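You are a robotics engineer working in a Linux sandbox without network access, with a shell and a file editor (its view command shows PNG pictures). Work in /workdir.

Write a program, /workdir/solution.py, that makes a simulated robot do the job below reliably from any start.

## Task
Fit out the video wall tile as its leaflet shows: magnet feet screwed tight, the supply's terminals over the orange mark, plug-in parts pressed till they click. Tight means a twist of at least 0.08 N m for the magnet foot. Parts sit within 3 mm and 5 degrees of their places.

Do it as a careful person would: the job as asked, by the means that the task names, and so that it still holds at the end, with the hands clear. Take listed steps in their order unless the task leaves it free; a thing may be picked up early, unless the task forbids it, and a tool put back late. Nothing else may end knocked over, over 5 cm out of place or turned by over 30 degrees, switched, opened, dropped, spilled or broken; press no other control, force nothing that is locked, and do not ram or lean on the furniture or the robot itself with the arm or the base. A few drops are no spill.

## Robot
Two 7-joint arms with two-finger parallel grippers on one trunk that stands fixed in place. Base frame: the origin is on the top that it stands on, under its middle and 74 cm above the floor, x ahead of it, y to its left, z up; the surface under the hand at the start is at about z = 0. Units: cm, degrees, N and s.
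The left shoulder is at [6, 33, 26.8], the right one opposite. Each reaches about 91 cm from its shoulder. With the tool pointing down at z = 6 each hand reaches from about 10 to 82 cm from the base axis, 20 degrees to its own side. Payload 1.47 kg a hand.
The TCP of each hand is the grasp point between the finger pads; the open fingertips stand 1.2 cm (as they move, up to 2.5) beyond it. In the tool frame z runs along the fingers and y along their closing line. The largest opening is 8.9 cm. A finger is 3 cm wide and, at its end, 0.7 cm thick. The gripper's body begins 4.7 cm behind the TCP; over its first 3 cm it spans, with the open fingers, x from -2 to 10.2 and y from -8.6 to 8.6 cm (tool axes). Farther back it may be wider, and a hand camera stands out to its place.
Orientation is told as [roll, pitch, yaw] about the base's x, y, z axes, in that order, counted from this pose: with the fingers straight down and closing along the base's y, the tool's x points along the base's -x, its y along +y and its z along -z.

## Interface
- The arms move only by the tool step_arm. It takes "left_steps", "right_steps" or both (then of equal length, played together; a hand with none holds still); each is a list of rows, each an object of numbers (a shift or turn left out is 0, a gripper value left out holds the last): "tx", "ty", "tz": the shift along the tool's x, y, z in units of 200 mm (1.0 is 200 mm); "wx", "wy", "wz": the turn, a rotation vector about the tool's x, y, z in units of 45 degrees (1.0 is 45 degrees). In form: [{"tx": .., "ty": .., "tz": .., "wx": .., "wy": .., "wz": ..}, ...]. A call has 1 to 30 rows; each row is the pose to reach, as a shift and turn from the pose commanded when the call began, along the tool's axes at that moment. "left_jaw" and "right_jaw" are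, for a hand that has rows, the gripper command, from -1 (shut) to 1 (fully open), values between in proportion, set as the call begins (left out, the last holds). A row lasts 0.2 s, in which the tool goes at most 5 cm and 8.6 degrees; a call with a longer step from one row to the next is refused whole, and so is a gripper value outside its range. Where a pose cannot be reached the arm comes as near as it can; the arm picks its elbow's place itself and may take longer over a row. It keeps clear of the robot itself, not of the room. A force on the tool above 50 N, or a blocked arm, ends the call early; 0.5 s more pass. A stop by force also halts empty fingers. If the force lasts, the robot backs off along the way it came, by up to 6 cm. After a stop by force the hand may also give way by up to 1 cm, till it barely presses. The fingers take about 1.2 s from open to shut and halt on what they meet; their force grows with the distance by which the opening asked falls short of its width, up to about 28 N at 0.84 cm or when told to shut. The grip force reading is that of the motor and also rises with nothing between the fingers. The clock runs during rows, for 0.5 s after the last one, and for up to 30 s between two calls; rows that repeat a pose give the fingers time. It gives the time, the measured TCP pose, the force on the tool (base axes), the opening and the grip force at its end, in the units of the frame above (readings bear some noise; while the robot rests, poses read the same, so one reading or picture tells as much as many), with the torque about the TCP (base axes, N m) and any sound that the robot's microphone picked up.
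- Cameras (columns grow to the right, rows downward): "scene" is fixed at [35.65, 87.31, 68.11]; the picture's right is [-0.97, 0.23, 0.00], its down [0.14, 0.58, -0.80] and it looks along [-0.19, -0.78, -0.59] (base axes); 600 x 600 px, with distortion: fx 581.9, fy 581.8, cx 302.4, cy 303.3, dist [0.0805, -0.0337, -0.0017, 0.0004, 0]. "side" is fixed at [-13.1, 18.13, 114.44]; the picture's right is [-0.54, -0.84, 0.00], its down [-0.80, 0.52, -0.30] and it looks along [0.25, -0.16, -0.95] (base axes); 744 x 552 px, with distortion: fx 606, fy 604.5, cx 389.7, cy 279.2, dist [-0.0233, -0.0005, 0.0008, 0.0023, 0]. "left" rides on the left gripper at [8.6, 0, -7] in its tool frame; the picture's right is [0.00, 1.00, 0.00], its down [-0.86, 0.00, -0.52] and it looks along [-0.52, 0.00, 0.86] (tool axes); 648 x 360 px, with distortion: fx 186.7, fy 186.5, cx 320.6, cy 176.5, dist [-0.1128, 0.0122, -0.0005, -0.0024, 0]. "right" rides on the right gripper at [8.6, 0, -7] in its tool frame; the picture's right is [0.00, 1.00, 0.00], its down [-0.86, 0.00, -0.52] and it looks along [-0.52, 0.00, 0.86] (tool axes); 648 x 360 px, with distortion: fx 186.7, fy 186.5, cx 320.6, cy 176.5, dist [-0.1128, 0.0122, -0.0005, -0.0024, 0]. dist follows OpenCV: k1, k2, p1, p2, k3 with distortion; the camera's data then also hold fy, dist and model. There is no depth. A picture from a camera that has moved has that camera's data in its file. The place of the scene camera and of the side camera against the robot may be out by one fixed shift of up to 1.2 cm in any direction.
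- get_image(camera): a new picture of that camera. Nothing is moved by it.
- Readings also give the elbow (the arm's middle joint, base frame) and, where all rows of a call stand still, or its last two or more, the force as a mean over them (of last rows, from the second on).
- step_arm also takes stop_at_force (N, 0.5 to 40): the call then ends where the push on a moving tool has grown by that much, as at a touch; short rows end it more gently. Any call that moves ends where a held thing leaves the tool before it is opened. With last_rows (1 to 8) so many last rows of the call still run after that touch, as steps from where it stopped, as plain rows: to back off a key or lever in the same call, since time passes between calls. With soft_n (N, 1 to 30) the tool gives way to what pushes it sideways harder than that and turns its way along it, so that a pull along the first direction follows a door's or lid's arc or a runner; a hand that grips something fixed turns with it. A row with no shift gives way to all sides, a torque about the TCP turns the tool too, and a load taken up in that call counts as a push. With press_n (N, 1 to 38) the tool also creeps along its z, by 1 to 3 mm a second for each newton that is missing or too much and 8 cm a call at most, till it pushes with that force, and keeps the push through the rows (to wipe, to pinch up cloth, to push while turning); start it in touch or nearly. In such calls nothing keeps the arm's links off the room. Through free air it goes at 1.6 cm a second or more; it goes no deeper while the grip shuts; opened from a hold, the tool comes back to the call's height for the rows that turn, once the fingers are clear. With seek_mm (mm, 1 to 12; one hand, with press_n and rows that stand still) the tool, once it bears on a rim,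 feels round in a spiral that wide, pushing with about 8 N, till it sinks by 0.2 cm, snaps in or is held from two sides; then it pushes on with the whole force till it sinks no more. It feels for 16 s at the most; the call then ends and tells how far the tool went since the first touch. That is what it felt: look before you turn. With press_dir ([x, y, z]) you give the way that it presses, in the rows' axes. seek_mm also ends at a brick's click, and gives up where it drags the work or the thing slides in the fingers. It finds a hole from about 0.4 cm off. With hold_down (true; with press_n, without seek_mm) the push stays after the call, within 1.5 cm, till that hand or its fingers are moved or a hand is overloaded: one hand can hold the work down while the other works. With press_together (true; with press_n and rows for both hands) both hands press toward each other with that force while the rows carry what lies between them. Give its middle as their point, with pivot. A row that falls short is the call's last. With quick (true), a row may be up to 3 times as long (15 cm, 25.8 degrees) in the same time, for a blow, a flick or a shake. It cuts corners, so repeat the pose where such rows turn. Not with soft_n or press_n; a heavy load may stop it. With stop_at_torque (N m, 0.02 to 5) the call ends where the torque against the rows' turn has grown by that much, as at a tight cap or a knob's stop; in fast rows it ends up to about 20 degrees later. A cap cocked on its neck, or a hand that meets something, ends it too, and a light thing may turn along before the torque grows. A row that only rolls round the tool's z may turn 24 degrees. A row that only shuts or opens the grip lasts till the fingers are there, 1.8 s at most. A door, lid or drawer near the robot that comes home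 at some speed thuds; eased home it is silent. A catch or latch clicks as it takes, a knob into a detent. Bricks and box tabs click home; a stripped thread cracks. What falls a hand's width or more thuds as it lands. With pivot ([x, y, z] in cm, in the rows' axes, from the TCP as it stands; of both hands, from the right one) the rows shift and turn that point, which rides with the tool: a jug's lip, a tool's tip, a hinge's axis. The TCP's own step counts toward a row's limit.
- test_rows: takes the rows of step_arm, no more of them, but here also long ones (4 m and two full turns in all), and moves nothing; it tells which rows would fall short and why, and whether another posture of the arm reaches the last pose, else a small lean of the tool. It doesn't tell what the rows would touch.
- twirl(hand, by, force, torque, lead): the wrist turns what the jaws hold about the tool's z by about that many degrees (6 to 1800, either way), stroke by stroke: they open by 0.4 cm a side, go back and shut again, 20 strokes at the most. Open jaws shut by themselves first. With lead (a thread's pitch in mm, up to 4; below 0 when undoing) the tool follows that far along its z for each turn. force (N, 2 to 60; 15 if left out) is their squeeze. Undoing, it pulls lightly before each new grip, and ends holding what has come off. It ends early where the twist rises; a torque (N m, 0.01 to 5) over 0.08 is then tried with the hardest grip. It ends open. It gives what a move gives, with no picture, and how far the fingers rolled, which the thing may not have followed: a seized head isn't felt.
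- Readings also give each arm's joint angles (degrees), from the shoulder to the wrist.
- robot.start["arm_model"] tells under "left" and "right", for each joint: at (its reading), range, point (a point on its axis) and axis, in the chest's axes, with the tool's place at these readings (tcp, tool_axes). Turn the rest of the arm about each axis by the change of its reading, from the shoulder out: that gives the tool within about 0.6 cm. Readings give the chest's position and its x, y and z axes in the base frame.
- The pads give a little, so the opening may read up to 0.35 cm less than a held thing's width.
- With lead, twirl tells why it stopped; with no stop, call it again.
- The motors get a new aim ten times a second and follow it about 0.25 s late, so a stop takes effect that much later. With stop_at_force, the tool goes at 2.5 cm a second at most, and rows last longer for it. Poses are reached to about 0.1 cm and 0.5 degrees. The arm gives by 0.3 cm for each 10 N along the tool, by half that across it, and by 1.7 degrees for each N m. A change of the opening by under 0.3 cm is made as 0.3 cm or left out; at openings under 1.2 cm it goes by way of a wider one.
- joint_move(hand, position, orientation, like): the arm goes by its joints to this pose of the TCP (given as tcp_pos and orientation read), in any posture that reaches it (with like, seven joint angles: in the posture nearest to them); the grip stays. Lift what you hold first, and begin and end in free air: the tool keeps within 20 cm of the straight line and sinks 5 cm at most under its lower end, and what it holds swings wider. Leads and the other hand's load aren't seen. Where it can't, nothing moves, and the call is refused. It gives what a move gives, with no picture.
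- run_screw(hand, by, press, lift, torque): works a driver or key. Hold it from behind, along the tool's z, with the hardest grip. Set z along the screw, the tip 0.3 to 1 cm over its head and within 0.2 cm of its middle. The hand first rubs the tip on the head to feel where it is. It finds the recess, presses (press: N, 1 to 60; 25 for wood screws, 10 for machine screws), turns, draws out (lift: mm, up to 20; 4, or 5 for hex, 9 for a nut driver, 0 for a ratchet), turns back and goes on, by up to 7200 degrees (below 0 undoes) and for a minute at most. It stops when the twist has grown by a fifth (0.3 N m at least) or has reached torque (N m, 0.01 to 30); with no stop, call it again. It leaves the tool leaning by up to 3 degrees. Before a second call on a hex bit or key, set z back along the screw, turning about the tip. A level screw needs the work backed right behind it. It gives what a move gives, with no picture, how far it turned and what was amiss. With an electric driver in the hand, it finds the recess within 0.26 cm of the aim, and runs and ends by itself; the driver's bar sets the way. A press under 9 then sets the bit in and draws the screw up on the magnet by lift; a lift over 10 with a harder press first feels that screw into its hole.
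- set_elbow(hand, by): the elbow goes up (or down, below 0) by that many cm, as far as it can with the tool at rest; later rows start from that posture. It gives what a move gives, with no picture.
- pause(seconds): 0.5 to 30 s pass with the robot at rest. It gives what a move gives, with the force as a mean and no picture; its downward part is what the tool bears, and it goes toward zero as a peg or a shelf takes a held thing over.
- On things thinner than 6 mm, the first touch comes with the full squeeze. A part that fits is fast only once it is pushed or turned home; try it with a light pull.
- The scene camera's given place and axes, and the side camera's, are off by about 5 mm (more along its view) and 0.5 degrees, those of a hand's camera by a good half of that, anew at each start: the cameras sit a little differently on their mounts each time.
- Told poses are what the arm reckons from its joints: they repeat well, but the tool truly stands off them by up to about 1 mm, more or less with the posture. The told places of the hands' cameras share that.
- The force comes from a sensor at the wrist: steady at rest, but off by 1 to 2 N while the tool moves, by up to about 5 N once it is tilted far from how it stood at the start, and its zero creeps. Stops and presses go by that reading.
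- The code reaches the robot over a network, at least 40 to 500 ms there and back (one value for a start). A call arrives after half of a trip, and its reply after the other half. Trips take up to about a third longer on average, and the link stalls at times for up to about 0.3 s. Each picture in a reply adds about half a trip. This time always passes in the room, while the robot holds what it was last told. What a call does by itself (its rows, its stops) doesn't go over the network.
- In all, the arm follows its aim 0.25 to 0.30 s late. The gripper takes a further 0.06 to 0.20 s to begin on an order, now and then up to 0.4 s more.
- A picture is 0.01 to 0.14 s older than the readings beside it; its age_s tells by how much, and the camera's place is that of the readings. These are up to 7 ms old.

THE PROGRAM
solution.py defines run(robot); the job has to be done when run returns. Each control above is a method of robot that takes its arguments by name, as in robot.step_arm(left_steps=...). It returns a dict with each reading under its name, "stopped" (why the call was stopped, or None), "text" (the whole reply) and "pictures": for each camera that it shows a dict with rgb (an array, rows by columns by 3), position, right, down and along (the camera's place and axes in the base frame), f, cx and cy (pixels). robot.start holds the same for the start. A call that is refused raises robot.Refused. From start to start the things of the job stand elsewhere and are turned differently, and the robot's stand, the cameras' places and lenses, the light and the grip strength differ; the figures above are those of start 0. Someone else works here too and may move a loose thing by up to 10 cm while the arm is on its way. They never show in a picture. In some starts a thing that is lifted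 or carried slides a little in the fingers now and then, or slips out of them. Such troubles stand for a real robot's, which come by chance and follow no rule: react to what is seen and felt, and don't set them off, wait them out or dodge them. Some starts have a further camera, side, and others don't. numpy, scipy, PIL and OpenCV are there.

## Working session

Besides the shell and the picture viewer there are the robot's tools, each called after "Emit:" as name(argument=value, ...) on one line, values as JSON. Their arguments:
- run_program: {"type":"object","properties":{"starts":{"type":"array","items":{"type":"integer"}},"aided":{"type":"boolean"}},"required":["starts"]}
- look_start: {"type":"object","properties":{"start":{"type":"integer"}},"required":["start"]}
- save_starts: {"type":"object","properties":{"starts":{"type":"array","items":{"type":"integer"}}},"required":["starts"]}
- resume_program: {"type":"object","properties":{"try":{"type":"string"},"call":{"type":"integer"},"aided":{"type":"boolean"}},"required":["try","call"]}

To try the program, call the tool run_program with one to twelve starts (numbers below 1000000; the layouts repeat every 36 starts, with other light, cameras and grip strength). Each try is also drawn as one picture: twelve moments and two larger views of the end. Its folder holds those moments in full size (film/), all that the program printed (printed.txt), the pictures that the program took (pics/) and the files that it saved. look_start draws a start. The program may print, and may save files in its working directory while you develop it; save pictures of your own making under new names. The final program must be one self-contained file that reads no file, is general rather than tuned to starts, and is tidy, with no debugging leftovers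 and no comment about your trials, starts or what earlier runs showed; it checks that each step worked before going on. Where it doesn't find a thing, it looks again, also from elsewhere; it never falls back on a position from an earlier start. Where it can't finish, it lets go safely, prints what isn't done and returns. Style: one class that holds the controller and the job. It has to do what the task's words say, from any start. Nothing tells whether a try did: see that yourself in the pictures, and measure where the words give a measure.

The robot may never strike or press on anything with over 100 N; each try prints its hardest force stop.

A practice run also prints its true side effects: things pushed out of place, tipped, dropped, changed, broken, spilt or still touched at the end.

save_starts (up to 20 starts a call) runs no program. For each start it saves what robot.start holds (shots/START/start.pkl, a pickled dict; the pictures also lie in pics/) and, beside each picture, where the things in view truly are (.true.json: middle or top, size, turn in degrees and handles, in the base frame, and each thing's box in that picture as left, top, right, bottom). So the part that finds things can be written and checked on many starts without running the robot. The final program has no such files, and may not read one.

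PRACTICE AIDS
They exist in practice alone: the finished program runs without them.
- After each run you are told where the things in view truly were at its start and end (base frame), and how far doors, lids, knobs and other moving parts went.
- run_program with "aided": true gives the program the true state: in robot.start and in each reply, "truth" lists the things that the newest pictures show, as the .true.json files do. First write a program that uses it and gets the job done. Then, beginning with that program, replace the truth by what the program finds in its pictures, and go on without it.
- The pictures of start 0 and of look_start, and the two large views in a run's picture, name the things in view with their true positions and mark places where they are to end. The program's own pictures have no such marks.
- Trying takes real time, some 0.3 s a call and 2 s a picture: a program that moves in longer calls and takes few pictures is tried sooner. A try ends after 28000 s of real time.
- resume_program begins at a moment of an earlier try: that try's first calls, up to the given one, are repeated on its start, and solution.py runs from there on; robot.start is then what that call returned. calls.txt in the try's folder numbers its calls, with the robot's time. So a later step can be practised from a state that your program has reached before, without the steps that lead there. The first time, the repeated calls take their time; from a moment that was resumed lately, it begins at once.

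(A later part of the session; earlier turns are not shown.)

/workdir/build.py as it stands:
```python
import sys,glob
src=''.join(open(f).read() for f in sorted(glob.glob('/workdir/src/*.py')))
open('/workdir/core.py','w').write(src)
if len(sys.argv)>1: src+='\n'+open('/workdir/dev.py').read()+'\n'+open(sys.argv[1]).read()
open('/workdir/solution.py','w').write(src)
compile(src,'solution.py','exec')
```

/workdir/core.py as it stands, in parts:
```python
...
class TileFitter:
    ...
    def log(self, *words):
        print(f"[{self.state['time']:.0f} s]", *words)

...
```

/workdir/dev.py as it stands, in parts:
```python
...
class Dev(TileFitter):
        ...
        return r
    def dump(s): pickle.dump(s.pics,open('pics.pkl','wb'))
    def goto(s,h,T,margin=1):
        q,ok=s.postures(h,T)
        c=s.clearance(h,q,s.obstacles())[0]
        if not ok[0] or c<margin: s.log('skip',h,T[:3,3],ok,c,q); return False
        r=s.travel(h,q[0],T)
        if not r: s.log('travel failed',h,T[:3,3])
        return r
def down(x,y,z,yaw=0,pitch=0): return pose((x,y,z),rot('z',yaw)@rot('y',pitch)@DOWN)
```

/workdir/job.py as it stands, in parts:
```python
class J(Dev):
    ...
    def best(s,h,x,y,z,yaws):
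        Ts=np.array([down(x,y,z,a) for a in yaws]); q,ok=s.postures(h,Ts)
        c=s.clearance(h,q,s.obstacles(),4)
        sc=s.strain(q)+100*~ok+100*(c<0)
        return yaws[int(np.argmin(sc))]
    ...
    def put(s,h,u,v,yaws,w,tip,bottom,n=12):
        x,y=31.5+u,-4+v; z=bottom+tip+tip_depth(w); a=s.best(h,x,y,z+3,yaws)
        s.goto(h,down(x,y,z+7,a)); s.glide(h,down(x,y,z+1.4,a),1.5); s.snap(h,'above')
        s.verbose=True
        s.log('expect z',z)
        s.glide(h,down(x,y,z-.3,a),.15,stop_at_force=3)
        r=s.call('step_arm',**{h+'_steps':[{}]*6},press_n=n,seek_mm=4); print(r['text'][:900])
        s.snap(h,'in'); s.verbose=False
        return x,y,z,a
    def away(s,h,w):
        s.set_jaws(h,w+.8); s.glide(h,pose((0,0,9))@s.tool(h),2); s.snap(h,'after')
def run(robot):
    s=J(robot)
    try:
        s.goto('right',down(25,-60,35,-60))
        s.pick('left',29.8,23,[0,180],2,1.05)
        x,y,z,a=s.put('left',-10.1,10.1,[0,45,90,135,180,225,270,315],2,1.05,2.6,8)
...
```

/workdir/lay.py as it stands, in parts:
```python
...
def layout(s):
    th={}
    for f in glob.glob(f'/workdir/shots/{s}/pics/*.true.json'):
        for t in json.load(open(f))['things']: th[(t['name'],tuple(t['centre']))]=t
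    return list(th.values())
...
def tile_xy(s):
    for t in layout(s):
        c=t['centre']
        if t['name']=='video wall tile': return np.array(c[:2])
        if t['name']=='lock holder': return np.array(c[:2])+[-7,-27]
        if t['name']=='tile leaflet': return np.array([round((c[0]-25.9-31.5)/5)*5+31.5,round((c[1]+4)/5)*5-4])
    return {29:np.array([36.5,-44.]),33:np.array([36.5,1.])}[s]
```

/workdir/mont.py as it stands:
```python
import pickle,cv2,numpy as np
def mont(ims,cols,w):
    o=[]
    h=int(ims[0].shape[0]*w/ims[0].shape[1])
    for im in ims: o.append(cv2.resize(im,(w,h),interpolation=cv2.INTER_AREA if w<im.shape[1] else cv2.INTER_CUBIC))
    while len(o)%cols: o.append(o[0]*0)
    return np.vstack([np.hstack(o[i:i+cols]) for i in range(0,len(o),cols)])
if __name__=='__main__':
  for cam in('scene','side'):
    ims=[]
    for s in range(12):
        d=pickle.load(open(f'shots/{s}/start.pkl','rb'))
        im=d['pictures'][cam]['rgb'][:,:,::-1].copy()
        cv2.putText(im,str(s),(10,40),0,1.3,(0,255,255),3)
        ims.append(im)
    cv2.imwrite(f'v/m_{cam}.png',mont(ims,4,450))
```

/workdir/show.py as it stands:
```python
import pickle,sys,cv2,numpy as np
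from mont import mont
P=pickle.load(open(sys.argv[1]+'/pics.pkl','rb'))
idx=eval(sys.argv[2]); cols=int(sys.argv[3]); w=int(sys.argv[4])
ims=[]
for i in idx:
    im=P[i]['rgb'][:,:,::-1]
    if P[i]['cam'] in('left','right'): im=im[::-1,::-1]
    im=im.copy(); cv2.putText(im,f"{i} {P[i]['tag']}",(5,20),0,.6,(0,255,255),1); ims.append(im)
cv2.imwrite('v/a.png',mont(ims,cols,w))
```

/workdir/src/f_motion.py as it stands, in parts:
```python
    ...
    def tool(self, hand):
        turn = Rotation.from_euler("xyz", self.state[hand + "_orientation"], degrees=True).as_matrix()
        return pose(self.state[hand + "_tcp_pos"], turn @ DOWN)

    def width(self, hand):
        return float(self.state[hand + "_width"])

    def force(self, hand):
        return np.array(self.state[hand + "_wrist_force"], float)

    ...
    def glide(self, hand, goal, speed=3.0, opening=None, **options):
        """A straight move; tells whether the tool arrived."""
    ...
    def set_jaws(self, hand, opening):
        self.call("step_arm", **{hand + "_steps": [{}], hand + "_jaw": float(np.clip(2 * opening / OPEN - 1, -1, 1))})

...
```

```bash
cd /workdir; grep -E '^\[|went since|twirl|roll' runs/010_start0/printed.txt | sed -e 's/| {.*right joints[^]]*\]//' | cut -c1-420 | head -50
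```

```text
[0 s] skip right [ 25. -60.  35.] [False] 14.713007329367914 [[ -54.83  -28.55    0.    123.72    0.     84.82 -174.85]]
[10 s] grip 1.96 28.0 [ 0.3 -0.3  0.1] [ 0.02 -0.05 -0.  ]
[16 s] expect z 6.184125
[19 s]   > step_arm left {'stop_at_force': 3} tcp [21.42  6.14  6.74] F [-0.2 -0.6 -0.2] M [ 0.02 -0.02  0.01] w 1.96 | stopped in row 7 (left hand): the force on the tool changed by as much as was asked; the commanded pose now lies on the row's line, as far along as the tool got | {"left joints allow a turn about the tool's z of": [110.0, -290.0], 'stopped in row 7 (left hand)': "the force on the tool changed by as 
[24 s]   > step_arm left {'press_n': 8, 'seek_mm': 4} tcp [21.38  6.05  6.69] F [ 0.5 -0.3  0.4] M [ 0.04 -0.02 -0.02] w 1.96 | stopped in row 6 (left hand): it sank and bears again, or is held from two sides; the commanded pose is now the measured one | {"left joints allow a turn about the tool's z of": [110.0, -290.0], 'the left tool went since the first touch': [-0.06, -0.07, -0.02], 'stopped in row 6 (left hand)'
the left tool went since the first touch: [-0.06, -0.07, -0.02]
[86 s]   > twirl left {'by': 1500, 'force': 15, 'torque': 0.12, 'lead': 1} tcp [21.45  6.13  6.54] F [0.  0.4 0.2] M [-0.07  0.01  0.01] w 2.97 | None | {'fingers rolled': 990.0, 'strokes': 7}
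fingers rolled: 990.0
[88 s] skip left [20. 65. 35.] [False] 6.450778388413581 [[-66.4  -24.83  -0.   120.91  -0.    83.92 173.62]]
[90 s] skip right [ 60.3  -36.9   10.51] [ True] 0.7514658568077011 [[  -4.08   22.29    0.    108.91    0.     48.79 -132.09]]
[94 s]   > step_arm right {} tcp [ 53.21 -23.62  11.66] F [-1.6 -1.1  1.1] M [-0.04 -0.02 -0.01] w 6.27 | stopped in row 21 (right hand): the force on the tool passed its limit at 50 N (the readings are from after the stop); the commanded pose is now the measured one , 'stops so far': '1, the hardest at 50 N', 'stopped in row 21 (right hand)': 'the force on the tool passed its limit at 50 N (the readings are from aft
[97 s] grip 0.0 19.3 [ 0.4  0.2 -0.2] [-7.04 13.43  9.14]
[99 s]   > step_arm right {} tcp [ 55.2  -28.2   11.95] F [-2.4  0.9  1.9] M [0.   0.1  0.03] w 0.48 | stopped in row 5 (right hand): the force on the tool passed its limit at 50 N (the readings are from after the stop); the commanded pose is now the measured one , 'stops so far': '2, the hardest at 50 N', 'stopped in row 5 (right hand)': 'the force on the tool passed its limit at 50 N (the readings are from after th
[103 s] expect z 5.014165
[106 s]   > step_arm right {'stop_at_force': 3} tcp [32.91 -3.99  5.48] F [ 0.4 -0.1  0.4] M [-0.03  0.08  0.01] w 0.0 | stopped in row 9 (right hand): the force on the tool changed by as much as was asked; the commanded pose now lies on the row's line, as far along as the tool got , 'stops so far': '2, the hardest at 50 N', 'stopped in row 9 (right hand)': "the force on the tool changed by as much as was asked; the 
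[123 s]   > step_arm right {'press_n': 30, 'seek_mm': 4} tcp [33.15 -3.96  5.48] F [-0.2  2.9  7.8] M [-0.07  0.06 -0.01] w 0.0 | None , 'the right tool went since the first touch': [0.13, -0.01, 0.01], 'stops so far': '2, the hardest at 50 N'}
the right tool went since the first touch: [0.13, -0.01, 0.01]
[136 s] grip 3.61 27.8 [0.  0.3 0.1] [0.03 0.08 0.06]
[144 s] expect z 5.936365
[147 s]   > step_arm right {'stop_at_force': 3} tcp [32.95 -4.    5.72] F [0.4 0.3 0.5] M [-0.01  0.04  0.  ] w 3.61 | None , 'stops so far': '2, the hardest at 50 N'}
[164 s]   > step_arm right {'press_n': 30, 'seek_mm': 4} tcp [33.13 -4.06  5.72] F [-0.2  0.9  7.6] M [-0.12  0.17 -0.01] w 3.61 | None , 'the right tool went since the first touch': [0.14, -0.06, -0.01], 'stops so far': '2, the hardest at 50 N'}
the right tool went since the first touch: [0.14, -0.06, -0.01]
[178 s] grip 5.8 27.5 [ 0.2 -0.6  0.2] [0.   0.01 0.04]
[185 s] expect z 5.905485
[188 s]   > step_arm right {'stop_at_force': 3} tcp [32.91 -3.98  5.97] F [-0.1 -0.5  0.2] M [0.06 0.01 0.03] w 5.8 | stopped in row 11 (right hand): the force on the tool changed by as much as was asked; the commanded pose now lies on the row's line, as far along as the tool got , 'stops so far': '2, the hardest at 50 N', 'stopped in row 11 (right hand)': "the force on the tool changed by as much as was asked; the c
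[205 s]   > step_arm right {'press_n': 30, 'seek_mm': 4} tcp [32.86 -3.96  5.79] F [-0.6  0.3  7.8] M [-0.13  0.22  1.  ] w 5.85 | None , 'the right tool went since the first touch': [-0.08, 0.03, -0.16], 'stops so far': '2, the hardest at 50 N'}
the right tool went since the first touch: [-0.08, 0.03, -0.16]
[217 s] grip 2.6 28.1 [-0.2  0.2 -0.2] [ 0.  0. -0.]
[224 s] expect z 6.211565
[226 s]   > step_arm right {'stop_at_force': 3} tcp [21.35 -8.57  6.91] F [ 0.   0.  -0.3] M [-0.01  0.02  0.01] w 2.6 | stopped in row 7 (right hand): the force on the tool changed by as much as was asked; the commanded pose now lies on the row's line, as far along as the tool got , 'stops so far': '2, the hardest at 50 N', 'stopped in row 7 (right hand)': "the force on the tool changed by as much as was asked; the 
[235 s]   > step_arm right {'press_n': 30, 'seek_mm': 4} tcp [21.26 -8.49  6.34] F [ 0.1 -1.2  0.4] M [0.02 0.05 0.  ] w 2.6 | stopped in row 6 (right hand): it sank and bears again, or is held from two sides; the commanded pose is now the measured one , 'the right tool went since the first touch': [-0.03, 0.07, -0.44], 'stops so far': '2, the hardest at 50 N', 'stopped in row 6 (right hand)': 'it sank and bears agai
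the right tool went since the first touch: [-0.03, 0.07, -0.44]
```

```bash
cd /workdir && sed -n '/> twirl/,/skip left/p' runs/010_start0/printed.txt | cut -c1-200; grep -i -c -E 'click|sound|heard' runs/010_start0/printed.txt; tail -12 runs/010_start0/calls.txt | cut -c1-200; python3 show.py runs/010_start0 "range(25)" 5 390
```

```text
[86 s]   > twirl left {'by': 1500, 'force': 15, 'torque': 0.12, 'lead': 1} tcp [21.45  6.13  6.54] F [0.  0.4 0.2] M [-0.07  0.01  0.01] w 2.97 | None | {'fingers rolled': 990.0, 'strokes': 7}
time: 85.7
left_tcp_pos: [21.45, 6.13, 6.54]
left_orientation: [-0.7, -0.6, -44.8]
left_wrist_force: [0.0, 0.4, 0.2]
left_mean force: [0.0, 0.21, 0.29]
left_moment: [-0.07, 0.01, 0.01]
left_width: 2.97
left_gripper_force: 0.1
left_joint angles: [63.1, -12.4, -3.4, 161.5, -0.4, 30.1, -164.7]
left_elbow: [5.69, 34.2, 56.51]
right_tcp_pos: [38.89, 4.5, 31.37]
right_orientation: [0.0, 0.0, 0.0]
right_wrist_force: [0.3, 0.2, -0.1]
right_mean force: [0.29, 0.02, -0.16]
right_moment: [-0.03, 0.04, 0.0]
right_width: 8.88
right_gripper_force: 0.0
right_joint angles: [44.8, 3.8, 4.1, 98.4, -0.3, 77.8, -131.0]
right_elbow: [10.8, -27.7, 55.69]
chest position: [-0.0, -0.01, 26.8]
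chest axes: [[1.0, 0.0, 0.0], [0.0, 1.0, 0.0], [0.0, 0.0, 1.0]]
fingers rolled: 990.0
strokes: 7
[88 s] skip left [20. 65. 35.] [False] 6.450778388413581 [[-66.4  -24.83  -0.   120.91  -0.    83.92 173.62]]
0
75 216.8 s step_arm
76 218.4 s step_arm
77 218.5 s get_image
78 222.9 s joint_move
79 224.3 s step_arm
80 224.4 s get_image
81 226.5 s step_arm
82 234.6 s step_arm
83 234.7 s get_image
84 235.7 s step_arm
85 237.3 s step_arm
86 237.4 s get_image
```

View /workdir/v/a.png

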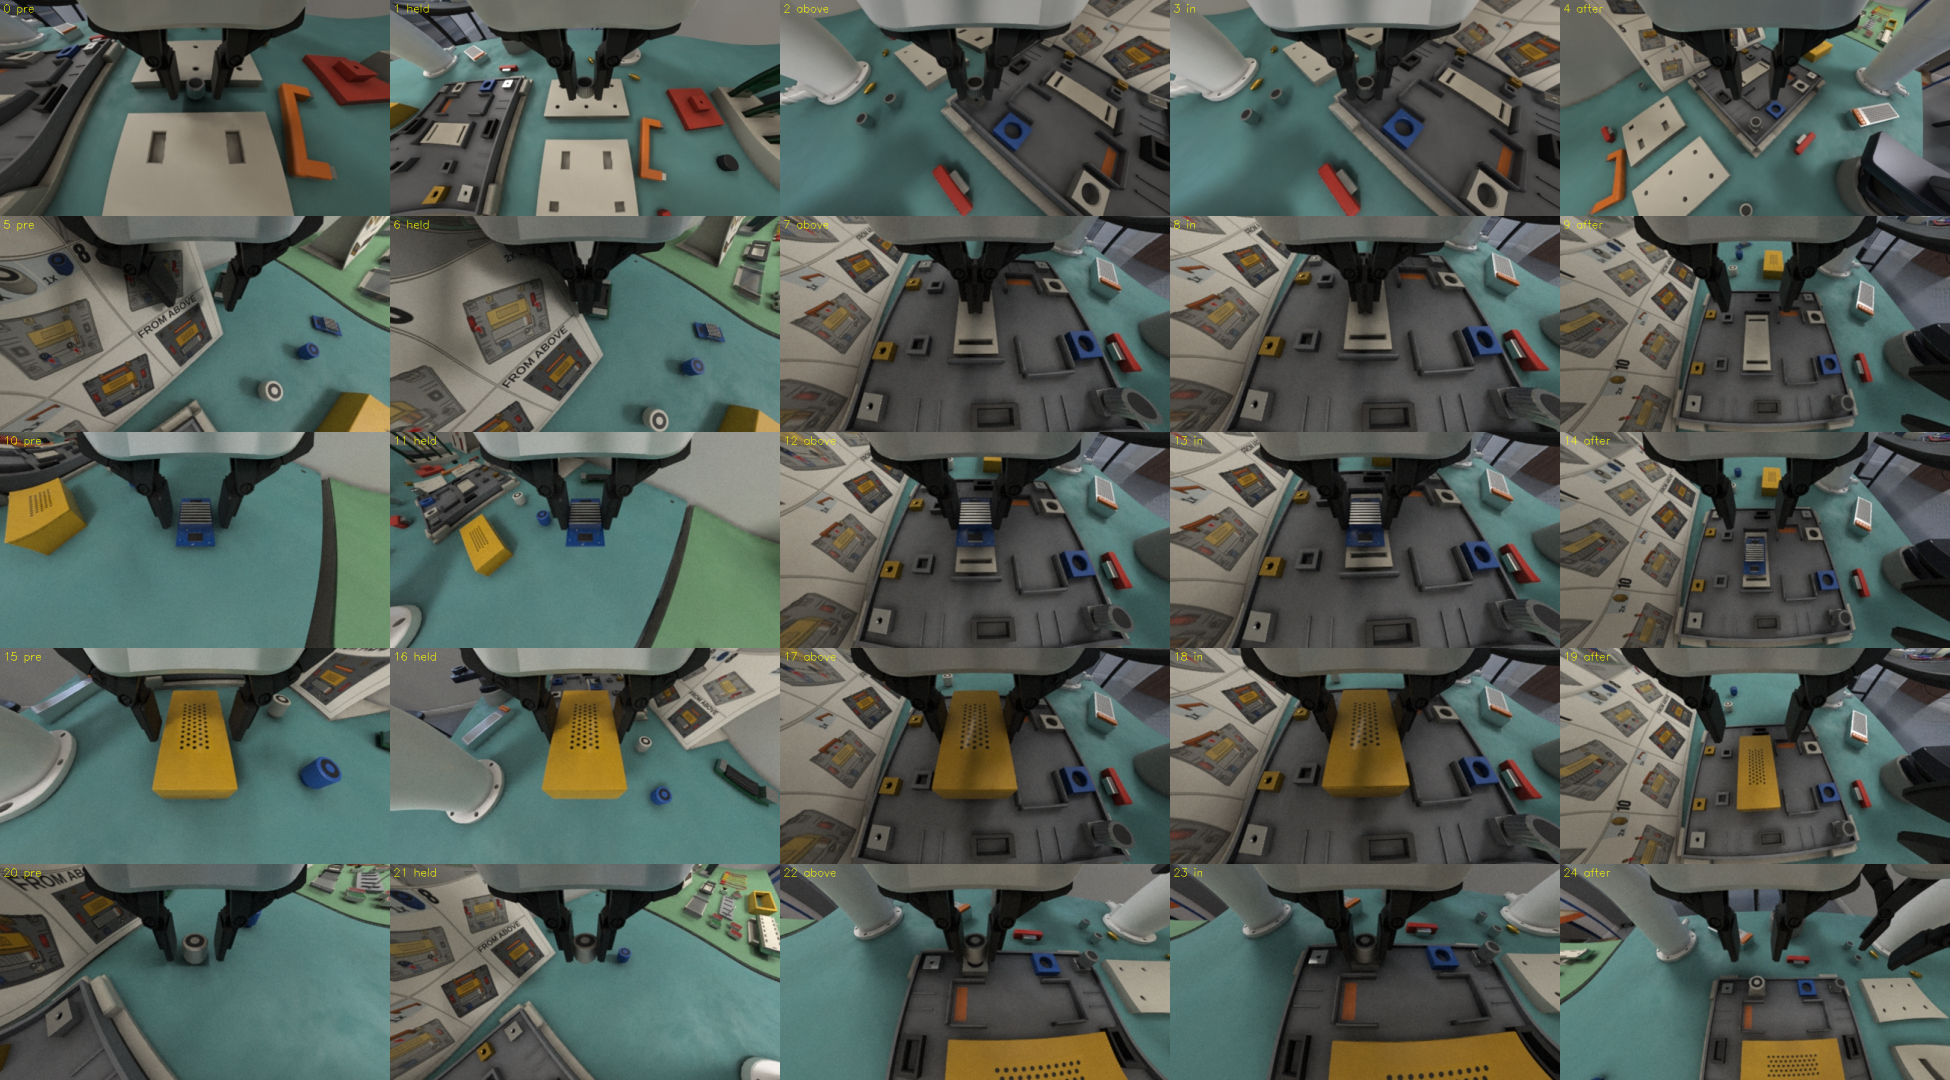

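```bash
cd /workdir && python3 - <<'E'
d=open('dev.py').read()
i=d.index("    verbose=False"); j=d.index("    def dump")
d=d[:i]+'''    verbose=False
    def call(s,name,**a):
        r=super().call(name,**a)
        extra={k:v for k,v in r.items() if not k.startswith(('left_','right_','chest','stop')) and 'joints allow' not in k and k not in('time','text','pictures','truth')}
        if r['stopped'] or s.verbose or extra:
            h=a.get('hand') or ('left' if 'left_steps' in a else 'right')
            s.log('  >',name,h[0],*[f'{k}={v}' for k,v in a.items() if not k.endswith('steps') and k not in('hand','like','position','orientation')],'tcp',s.tool(h)[:3,3],'F',s.force(h),'mean',r.get(h+'_mean force'),'M',np.array(r[h+'_moment']),'w',s.width(h),'|',(r['stopped'] or '').split('; the commanded')[0].replace('the force on the tool ',''),extra or '')
        return r
'''+d[j:]
d=d.replace("s.log('skip',h,T[:3,3],ok,c,q); return False","raise RuntimeError(('skip',h,T[:3,3],ok,c,q))").replace("s.log('travel failed',h,T[:3,3])","raise RuntimeError(('travel failed',h,T[:3,3]))").replace("margin=1","margin=0")
open('dev.py','w').write(d)
j=open('job.py').read()
open('exp_common.py','w').write(j[:j.index('def run')])
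E
cat exp_common.py > job.py; cat >> job.py <<'E'
def run(robot):
    s=J(robot)
    try:
        h='right'; s.verbose=True
        for n in(10,15,20,25,30,38):
            s.call('step_arm',right_steps=[{}]*5,press_n=n)
        s.away(h,2.6)
        s.verbose=False
        s.goto('right',down(25,-50,30,0))
        h='left'; s.set_jaws(h,3)
        s.goto(h,down(21.4,6.1,12,-45)); s.glide(h,down(21.4,6.1,6.55,-45),1.5)
        s.verbose=True
        for i in range(4):
            r=s.call('twirl',hand='left',by=1500,force=15,torque=.12,lead=1)
            print([t for t in robot.get_image(camera='left')['truth'] if 'foot' in t['name'] and t['centre'][2]>3])
            if r['fingers rolled']<600: print(r['text'][-500:]); break
        s.away(h,2)
    finally: s.dump()
E
python3 build.py job.py
```

```text
(no output)
```

Emit:
resume_program(try="010_start0", call=82, aided=true)

```text
start 0: the program crashed; ended at 252 s after 11 calls; force stops 2, the hardest at 50 N; side effects: none; picture: runs/011_start0/film.png
truly, at the start (base frame, cm): power supply middle [3.6, -16.5, 1.5], turned 55.0 degrees; hub cover middle [27.8, -31.1, 1.5], turned -95.0 degrees; magnet foot middle [54.5, 21.3, 1.2], turned -119.0 degrees; magnet foot middle [8.3, 16.2, 1.2], turned -174.0 degrees; magnet foot middle [29.8, 23.0, 1.2], turned -123.0 degrees; magnet foot middle [13.2, 16.2, 1.2], turned -156.0 degrees; locating pin middle [17.2, 34.8, 0.7], turned 54.0 degrees; locating pin middle [10.6, 24.3, 0.7], turned -157.0 degrees; side lock middle [46.0, 33.7, 0.8], turned -79.0 degrees; side lock middle [13.2, 1.1, 0.8], turned -3.0 degrees; power inlet middle [39.2, -37.2, 1.4], turned -96.0 degrees; power outlet middle [40.0, -26.7, 1.4], turned 93.0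 degrees; carrying handle middle [34.1, 34.1, 0.7], turned -15.0 degrees; hub board middle [60.3, -36.9, 0.9], turned -52.0 degrees; receiving card middle [38.5, -48.6, 0.8], turned 37.0 degrees; tile leaflet middle [57.1, -3.9, 13.3], turned -90.0 degrees
truly, at the end (base frame, cm): power supply middle [3.6, -16.5, 1.5], turned 55.0 degrees; hub cover middle [32.9, -4.1, 3.9], turned 90.0 degrees; magnet foot middle [54.5, 21.3, 1.2], turned -119.0 degrees; magnet foot middle [8.3, 16.2, 1.2], turned -174.0 degrees; magnet foot middle [21.4, 6.1, 4.1], turned -168.0 degrees; magnet foot middle [13.2, 16.2, 1.2], turned -156.0 degrees; locating pin middle [17.2, 34.8, 0.7], turned 54.0 degrees; locating pin middle [10.6, 24.3, 0.7], turned -157.0 degrees; side lock middle [46.0, 33.7, 0.8], turned -79.0 degrees; side lock middle [13.2, 1.1, 0.8], turned -3.0 degrees; power inlet middle [39.2, -37.2, 1.4], turned -96.0 degrees; power outlet middle [21.3, -8.6, 4.0], turned -41.0 degrees; carrying handle middle [34.1, 34.1, 0.7], turned -15.0 degrees; hub board middle [60.3, -36.9, 0.9], turned -52.0 degrees; receiving card middle [33.1, -4.0, 3.8], turned -91.0 degrees; video wall tile middle [31.5, -4.0, 2.2], turned -90.0 degrees
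[236 s]   > step_arm r press_n=10 tcp [21.29 -8.48  6.35] F [-2.  -4.   9.3] mean [-2.03, -4.19, 9.26] M [-0.04  0.1   0.  ] w 2.6 |  
[238 s]   > step_arm r press_n=15 tcp [21.29 -8.48  6.33] F [-3.2 -6.4 14.9] mean [-3.33, -6.49, 14.89] M [-0.06  0.14  0.  ] w 2.6 |  
[239 s]   > step_arm r press_n=20 tcp [21.3  -8.47  6.32] F [-4.4 -8.2 20.4] mean [-4.32, -8.18, 19.64] M [-0.14  0.15 -0.01] w 2.6 |  
[241 s]   > step_arm r press_n=25 tcp [21.28 -8.48  6.3 ] F [-5.  -9.3 23.5] mean [-5.32, -9.87, 24.67] M [-0.21  0.18 -0.01] w 2.6 |  
[243 s]   > step_arm r press_n=30 tcp [21.3  -8.49  6.25] F [-6.1 -9.5 27.9] mean [-6.19, -11.05, 29.24] M [-0.25  0.21 -0.01] w 2.6 |  
[244 s]   > step_arm r press_n=38 tcp [21.34 -8.5   5.94] F [ -5.6 -15.7  39.5] mean [-6.77, -14.35, 36.26] M [-0.11  0.21 -0.01] w 2.6 |  {'heard': 'snap'}
[246 s]   > step_arm r right_jaw=-0.23423423423423417 tcp [21.31 -8.57  5.95] F [ 0.1  0.1 -0.5] mean [0.13, -0.12, -0.4] M [-0.01  0.01  0.01] w 3.47 |  
[248 s]   > step_arm r tcp [21.23 -8.48 13.61] F [ 0.2 -0.1 -0.7] mean None M [0.02 0.02 0.  ] w 3.47 |  
Traceback (most recent call last):
  File "solution.py", line 447, in run
    s.goto(h,down(21.4,6.1,12,-45)); s.glide(h,down(21.4,6.1,6.55,-45),1.5)
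    ~~~~~~^^^^^^^^^^^^^^^^^^^^^^^^^
  File "solution.py", line 403, in goto
    if not ok[0] or c<margin: raise RuntimeError(('skip',h,T[:3,3],ok,c,q))
                              ^^^^^^^^^^^^^^^^^^^^^^^^^^^^^^^^^^^^^^^^^^^^^
RuntimeError: ('skip', 'left', array([21.4,  6.1, 12. ]), array([False]), np.float64(3.9507800676249327), array([[  60.2 ,  -21.71,   -0.  ,  157.77,    0.  ,   43.93, -164.8 ]]))
```

```bash
cd /workdir && cat exp_common.py > job.py; cat >> job.py <<'E'
def run(robot):
    s=J(robot)
    try:
        h='left'; s.set_jaws(h,3)
        a=s.best(h,21.4,6.1,8,[90,135,180])
        s.goto(h,down(21.4,6.1,12,a)); s.glide(h,down(21.4,6.1,6.55,a),1.5)
        s.verbose=True
        for i in range(4):
            r=s.call('twirl',hand='left',by=1500,force=15,torque=.12,lead=1)
            print([(t['centre'],t['yaw'],t['foot_top_z']) for t in robot.get_image(camera='left')['truth'] if 'foot' in t['name'] and t['centre'][2]>3])
            if r['fingers rolled']<600: print(r['text'][-300:]); break
        s.away(h,2)
    finally: s.dump()
E
python3 build.py job.py
```

```text
(no output)
```

Emit:
resume_program(try="011_start0", call=92, aided=true)

```text
start 0: the program ran to its end; ended at 346 s after 10 calls; force stops 0; side effects: none; picture: runs/012_start0/film.png
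truly, at the start (base frame, cm): power supply middle [3.6, -16.5, 1.5], turned 55.0 degrees; hub cover middle [27.8, -31.1, 1.5], turned -95.0 degrees; magnet foot middle [54.5, 21.3, 1.2], turned -119.0 degrees; magnet foot middle [8.3, 16.2, 1.2], turned -174.0 degrees; magnet foot middle [29.8, 23.0, 1.2], turned -123.0 degrees; magnet foot middle [13.2, 16.2, 1.2], turned -156.0 degrees; locating pin middle [17.2, 34.8, 0.7], turned 54.0 degrees; locating pin middle [10.6, 24.3, 0.7], turned -157.0 degrees; side lock middle [46.0, 33.7, 0.8], turned -79.0 degrees; side lock middle [13.2, 1.1, 0.8], turned -3.0 degrees; power inlet middle [39.2, -37.2, 1.4], turned -96.0 degrees; power outlet middle [40.0, -26.7, 1.4], turned 93.0 degrees; carrying handle middle [34.1, 34.1, 0.7], turned -15.0 degrees; hub board middle [60.3, -36.9, 0.9], turned -52.0 degrees; receiving card middle [38.5, -48.6, 0.8], turned 37.0 degrees; tile leaflet middle [57.1, -3.9, 13.3], turned -90.0 degrees
truly, at the end (base frame, cm): power supply middle [3.6, -16.5, 1.5], turned 55.0 degrees; hub cover middle [32.8, -4.1, 3.9], turned 90.0 degrees; magnet foot middle [54.5, 21.3, 1.2], turned -119.0 degrees; magnet foot middle [8.3, 16.2, 1.2], turned -174.0 degrees; magnet foot middle [21.3, 6.0, 3.9], turned 108.0 degrees; magnet foot middle [13.2, 16.2, 1.2], turned -156.0 degrees; locating pin middle [17.2, 34.8, 0.7], turned 54.0 degrees; locating pin middle [10.6, 24.3, 0.7], turned -157.0 degrees; side lock middle [46.0, 33.7, 0.8], turned -79.0 degrees; side lock middle [13.2, 1.1, 0.8], turned -3.0 degrees; power inlet middle [39.2, -37.2, 1.4], turned -96.0 degrees; power outlet middle [21.2, -8.7, 4.0], turned -41.0 degrees; carrying handle middle [34.1, 34.1, 0.7], turned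 -15.0 degrees; hub board middle [60.3, -36.9, 0.9], turned -52.0 degrees; video wall tile middle [31.4, -4.1, 2.2], turned -90.0 degrees; magnet holder middle [23.4, 23.0, 0.7], turned -90.0 degrees
[320 s]   > twirl l by=1500 force=15 torque=0.12 lead=1 tcp [21.33  6.01  6.29] F [0.1 0.1 0. ] mean [0.08, -0.01, -0.11] M [-0.03  0.05  0.  ] w 2.97 |  {'fingers rolled': 1080.0, 'strokes': 7}
[([21.3, 6.0, 3.9], -169.0, [2.7, 5.0])]
[343 s]   > twirl l by=1500 force=15 torque=0.12 lead=1 tcp [21.32  5.99  6.28] F [ 0.3 -0.1 -0.3] mean [0.19, -0.32, -0.15] M [-0.01  0.08  0.02] w 2.97 | the twist at the wrist rose to the torque asked for {'fingers rolled': 83.0, 'strokes': 3}
[([21.3, 6.0, 3.9], 108.0, [2.7, 5.0])]
45.4, 0.7, 142.4, 0.5, 82.7, 137.6]
right_elbow: [-6.6, -21.31, 51.09]
chest position: [-0.0, -0.01, 26.8]
chest axes: [[1.0, 0.0, 0.0], [0.0, 1.0, 0.0], [0.0, 0.0, 1.0]]
stops so far: 2, the hardest at 50 N
fingers rolled: 83.0
strokes: 3
stopped: the twist at the wrist rose to the torque asked for
[344 s]   > step_arm l left_jaw=-0.3693693693693695 tcp [21.32  5.99  6.28] F [ 0.2 -0.6 -0.1] mean [0.18, -0.33, -0.14] M [0.06 0.08 0.01] w 2.97 |  
[345 s]   > step_arm l tcp [21.34  6.   15.29] F [ 0.1 -0.4  0.4] mean None M [0.03 0.05 0.  ] w 2.97 |
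```

```bash
cd /workdir
python3 - <<'E'
import pickle,numpy as np,cv2
from mont import mont
P=pickle.load(open('runs/005_start0/pics.pkl','rb'))+pickle.load(open('runs/004_start0/pics.pkl','rb'))
print([p['rd'][p['cam']+'_width'] for p in P])
ims=np.array([p['rgb'] for p in P if p['cam']=='right' and p['rd']['right_width']>8.8]).astype(float)
m=ims.mean(0)[150:,:,::-1]
m=((m/255)**.6*300).clip(0,255).astype(np.uint8)
a=cv2.resize(m,None,fx=3,fy=3,interpolation=cv2.INTER_CUBIC)
Q=pickle.load(open('runs/010_start0/pics.pkl','rb'))
o=[]
for i in (0,21,6):
    m=Q[i]['rgb'][170:350,212:428,::-1]
    m=((m/255)**.6*300).clip(0,255).astype(np.uint8)
    o.append(cv2.resize(m,None,fx=3,fy=3,interpolation=cv2.INTER_CUBIC))
cv2.imwrite('v/a.png',np.vstack([a,np.hstack(o)]))
E
```

```text
[8.88, 8.88, 8.88, 8.88, 8.88, 8.88, 8.88, 8.88, 8.88, 8.88, 8.88, 8.88, 8.88, 8.88, 8.88, 8.88, 8.88, 8.88, 8.88, 8.88, 8.88, 8.88, 8.88, 8.88, 8.88, 8.88, 8.88, 8.88, 8.88, 8.88, 8.88, 8.88, 8.88, 8.88, 8.88, 8.88, 8.88, 8.88, 8.88, 8.88, 8.88, 8.88]
```

View /workdir/v/a.png

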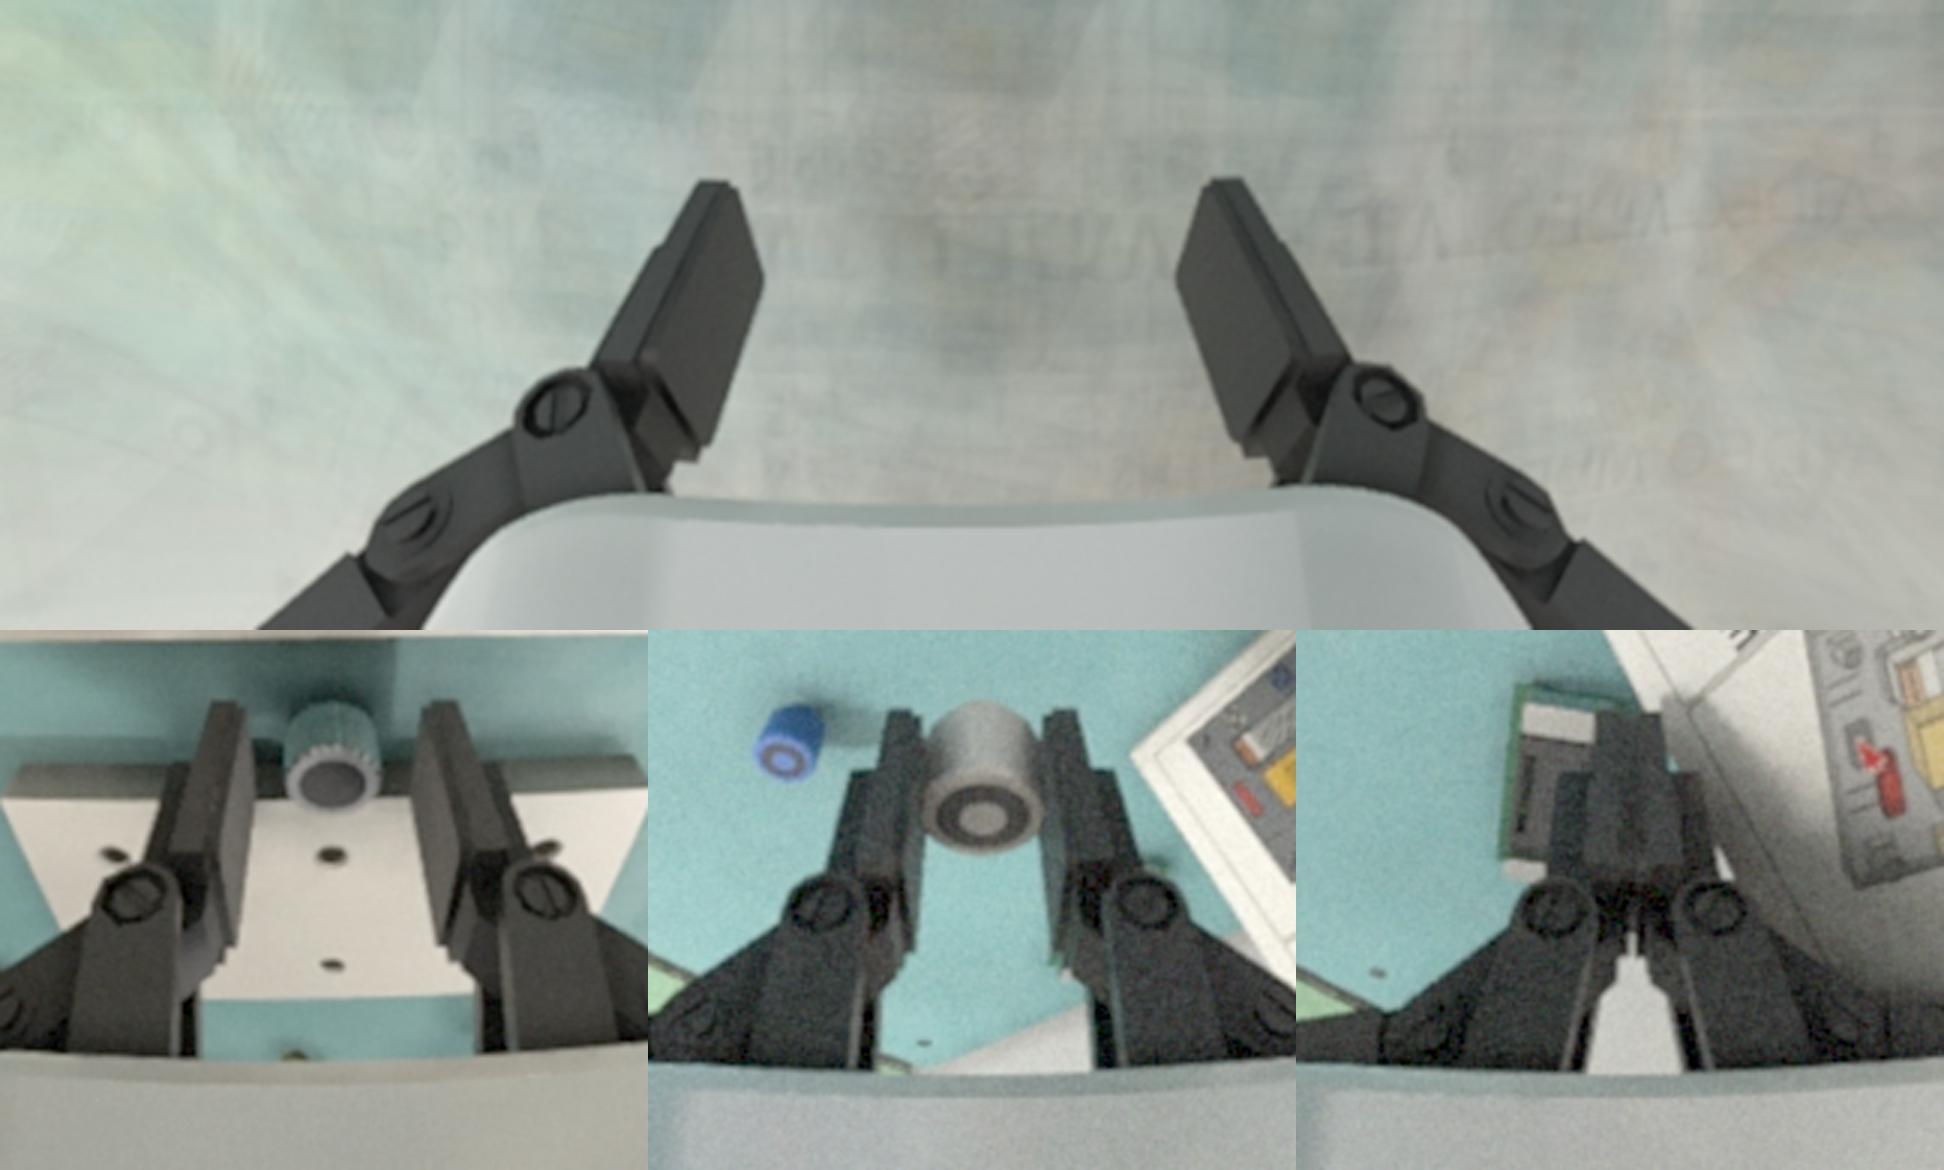

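```bash
cd /workdir && python3 - <<'E'
from lay import *
S=set()
for s in range(36):
    L=layout(s); t=tile_xy(s)
    o=[]
    for x in L:
        if x['name'] in('video wall tile','lock holder','magnet holder','tile leaflet'):
            S.add((x['name'],tuple(x['size']))); o.append((x['name'][:6],[round(float(a),1) for a in np.array(x['centre'][:2])-t],x['yaw']))
        elif x['foot_top_z'][0]>0.05 or x['tilt'] not in(0,90): o.append((x['name'],[round(float(a),1) for a in np.array(x['centre'][:2])-t],x['tilt'],x['foot_top_z']))
    print(s,t,o)
print(S)
E
```

```text
0 [31.5 -4. ] [('tile l', [25.6, 0.1], -90.0)]
1 [ 31.5 -24. ] [('lock h', [7.0, 27.0], -90.0)]
2 [36.5 -9. ] [('video ', [0.0, 0.0], -90.0)]
3 [ 36.5 -19. ] [('tile l', [25.9, 0.0], -90.0)]
4 [31.5 -9. ] [('tile l', [25.2, -1.4], -89.0)]
5 [ 36.5 -19. ] [('lock h', [7.0, 27.0], -90.0)]
6 [ 36.5 -29. ] [('side lock', [4.4, 30.2], 0, [0.5, 2.6]), ('lock h', [7.0, 27.0], -90.0)]
7 [36.5 -9. ] [('tile l', [25.9, 0.0], -90.0)]
8 [ 36.5 -14. ] [('video ', [0.0, 0.0], -90.0)]
9 [ 31.5 -34. ] [('carrying handle', [18.0, 24.6], 89, [0.0, 1.8]), ('lock h', [7.0, 27.0], -90.0)]
10 [36.5 11. ] [('tile l', [26.3, -1.7], -90.0)]
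11 [ 36.5 -19. ] [('lock h', [7.0, 27.0], -90.0)]
12 [36.5  1. ] [('carrying handle', [10.4, 29.8], 0, [0.5, 4.7]), ('tile l', [25.6, 1.6], -89.0)]
13 [ 36.5 -29. ] [('lock h', [7.0, 27.0], -90.0)]
14 [36.5 -4. ] [('tile l', [25.5, 1.2], -92.0)]
15 [ 31.5 -14. ] [('carrying handle', [10.6, 27.0], 0, [0.5, 4.7]), ('tile l', [25.9, 0.0], -90.0)]
16 [ 31.5 -14. ] [('lock h', [7.0, 27.0], -90.0)]
17 [36.5  1. ] [('tile l', [25.9, 0.0], -90.0)]
18 [36.5  1. ] [('lock h', [7.0, 27.0], -90.0)]
19 [36.5  1. ] [('tile l', [25.9, 0.0], -90.0)]
20 [31.5 -4. ] [('tile l', [25.7, -0.2], -90.0)]
21 [36.5  1. ] [('side lock', [4.4, 23.8], 0, [0.5, 2.6]), ('video ', [0.0, 0.0], -90.0)]
22 [ 36.5 -39. ] [('lock h', [7.0, 27.0], -90.0)]
23 [ 36.5 -29. ] [('locating pin', [-8.1, 30.9], 0, [0.5, 3.4]), ('lock h', [7.0, 27.0], -90.0)]
24 [36.5  1. ] [('locating pin', [-14.8, 3.8], 105, [-0.2, 1.8]), ('lock h', [7.0, 27.0], -90.0)]
25 [36.5 -9. ] [('tile l', [25.9, 0.2], -91.0)]
26 [36.5 -9. ] [('carrying handle', [10.6, 27.0], 0, [0.5, 4.7]), ('video ', [0.0, 0.0], -90.0)]
27 [36.5  1. ] [('tile l', [25.9, 0.0], -90.0)]
28 [31.5 -4. ] [('tile l', [25.1, 1.2], -90.0)]
29 [ 36.5 -44. ] [('side lock', [3.2, 17.4], 0, [0.5, 2.6]), ('narrow led module', [8.6, 59.0], 0, [0.4, 12.4])]
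30 [ 36.5 -39. ] [('lock h', [7.0, 27.0], -90.0)]
31 [36.5 -9. ] [('video ', [0.0, 0.0], -90.0)]
32 [36.5 -9. ] [('video ', [0.0, 0.0], -90.0)]
33 [36.5  1. ] []
34 [36.5 -9. ] [('tile l', [25.9, 0.0], -90.0)]
35 [ 36.5 -19. ] [('side lock', [4.3, 30.2], 0, [0.5, 2.6]), ('video ', [0.0, 0.0], -90.0)]
{('video wall tile', (25.0, 25.0, 2.8)), ('lock holder', (13.6, 11.6, 1.3)), ('tile leaflet', (42.0, 19.3, 26.5))}
```

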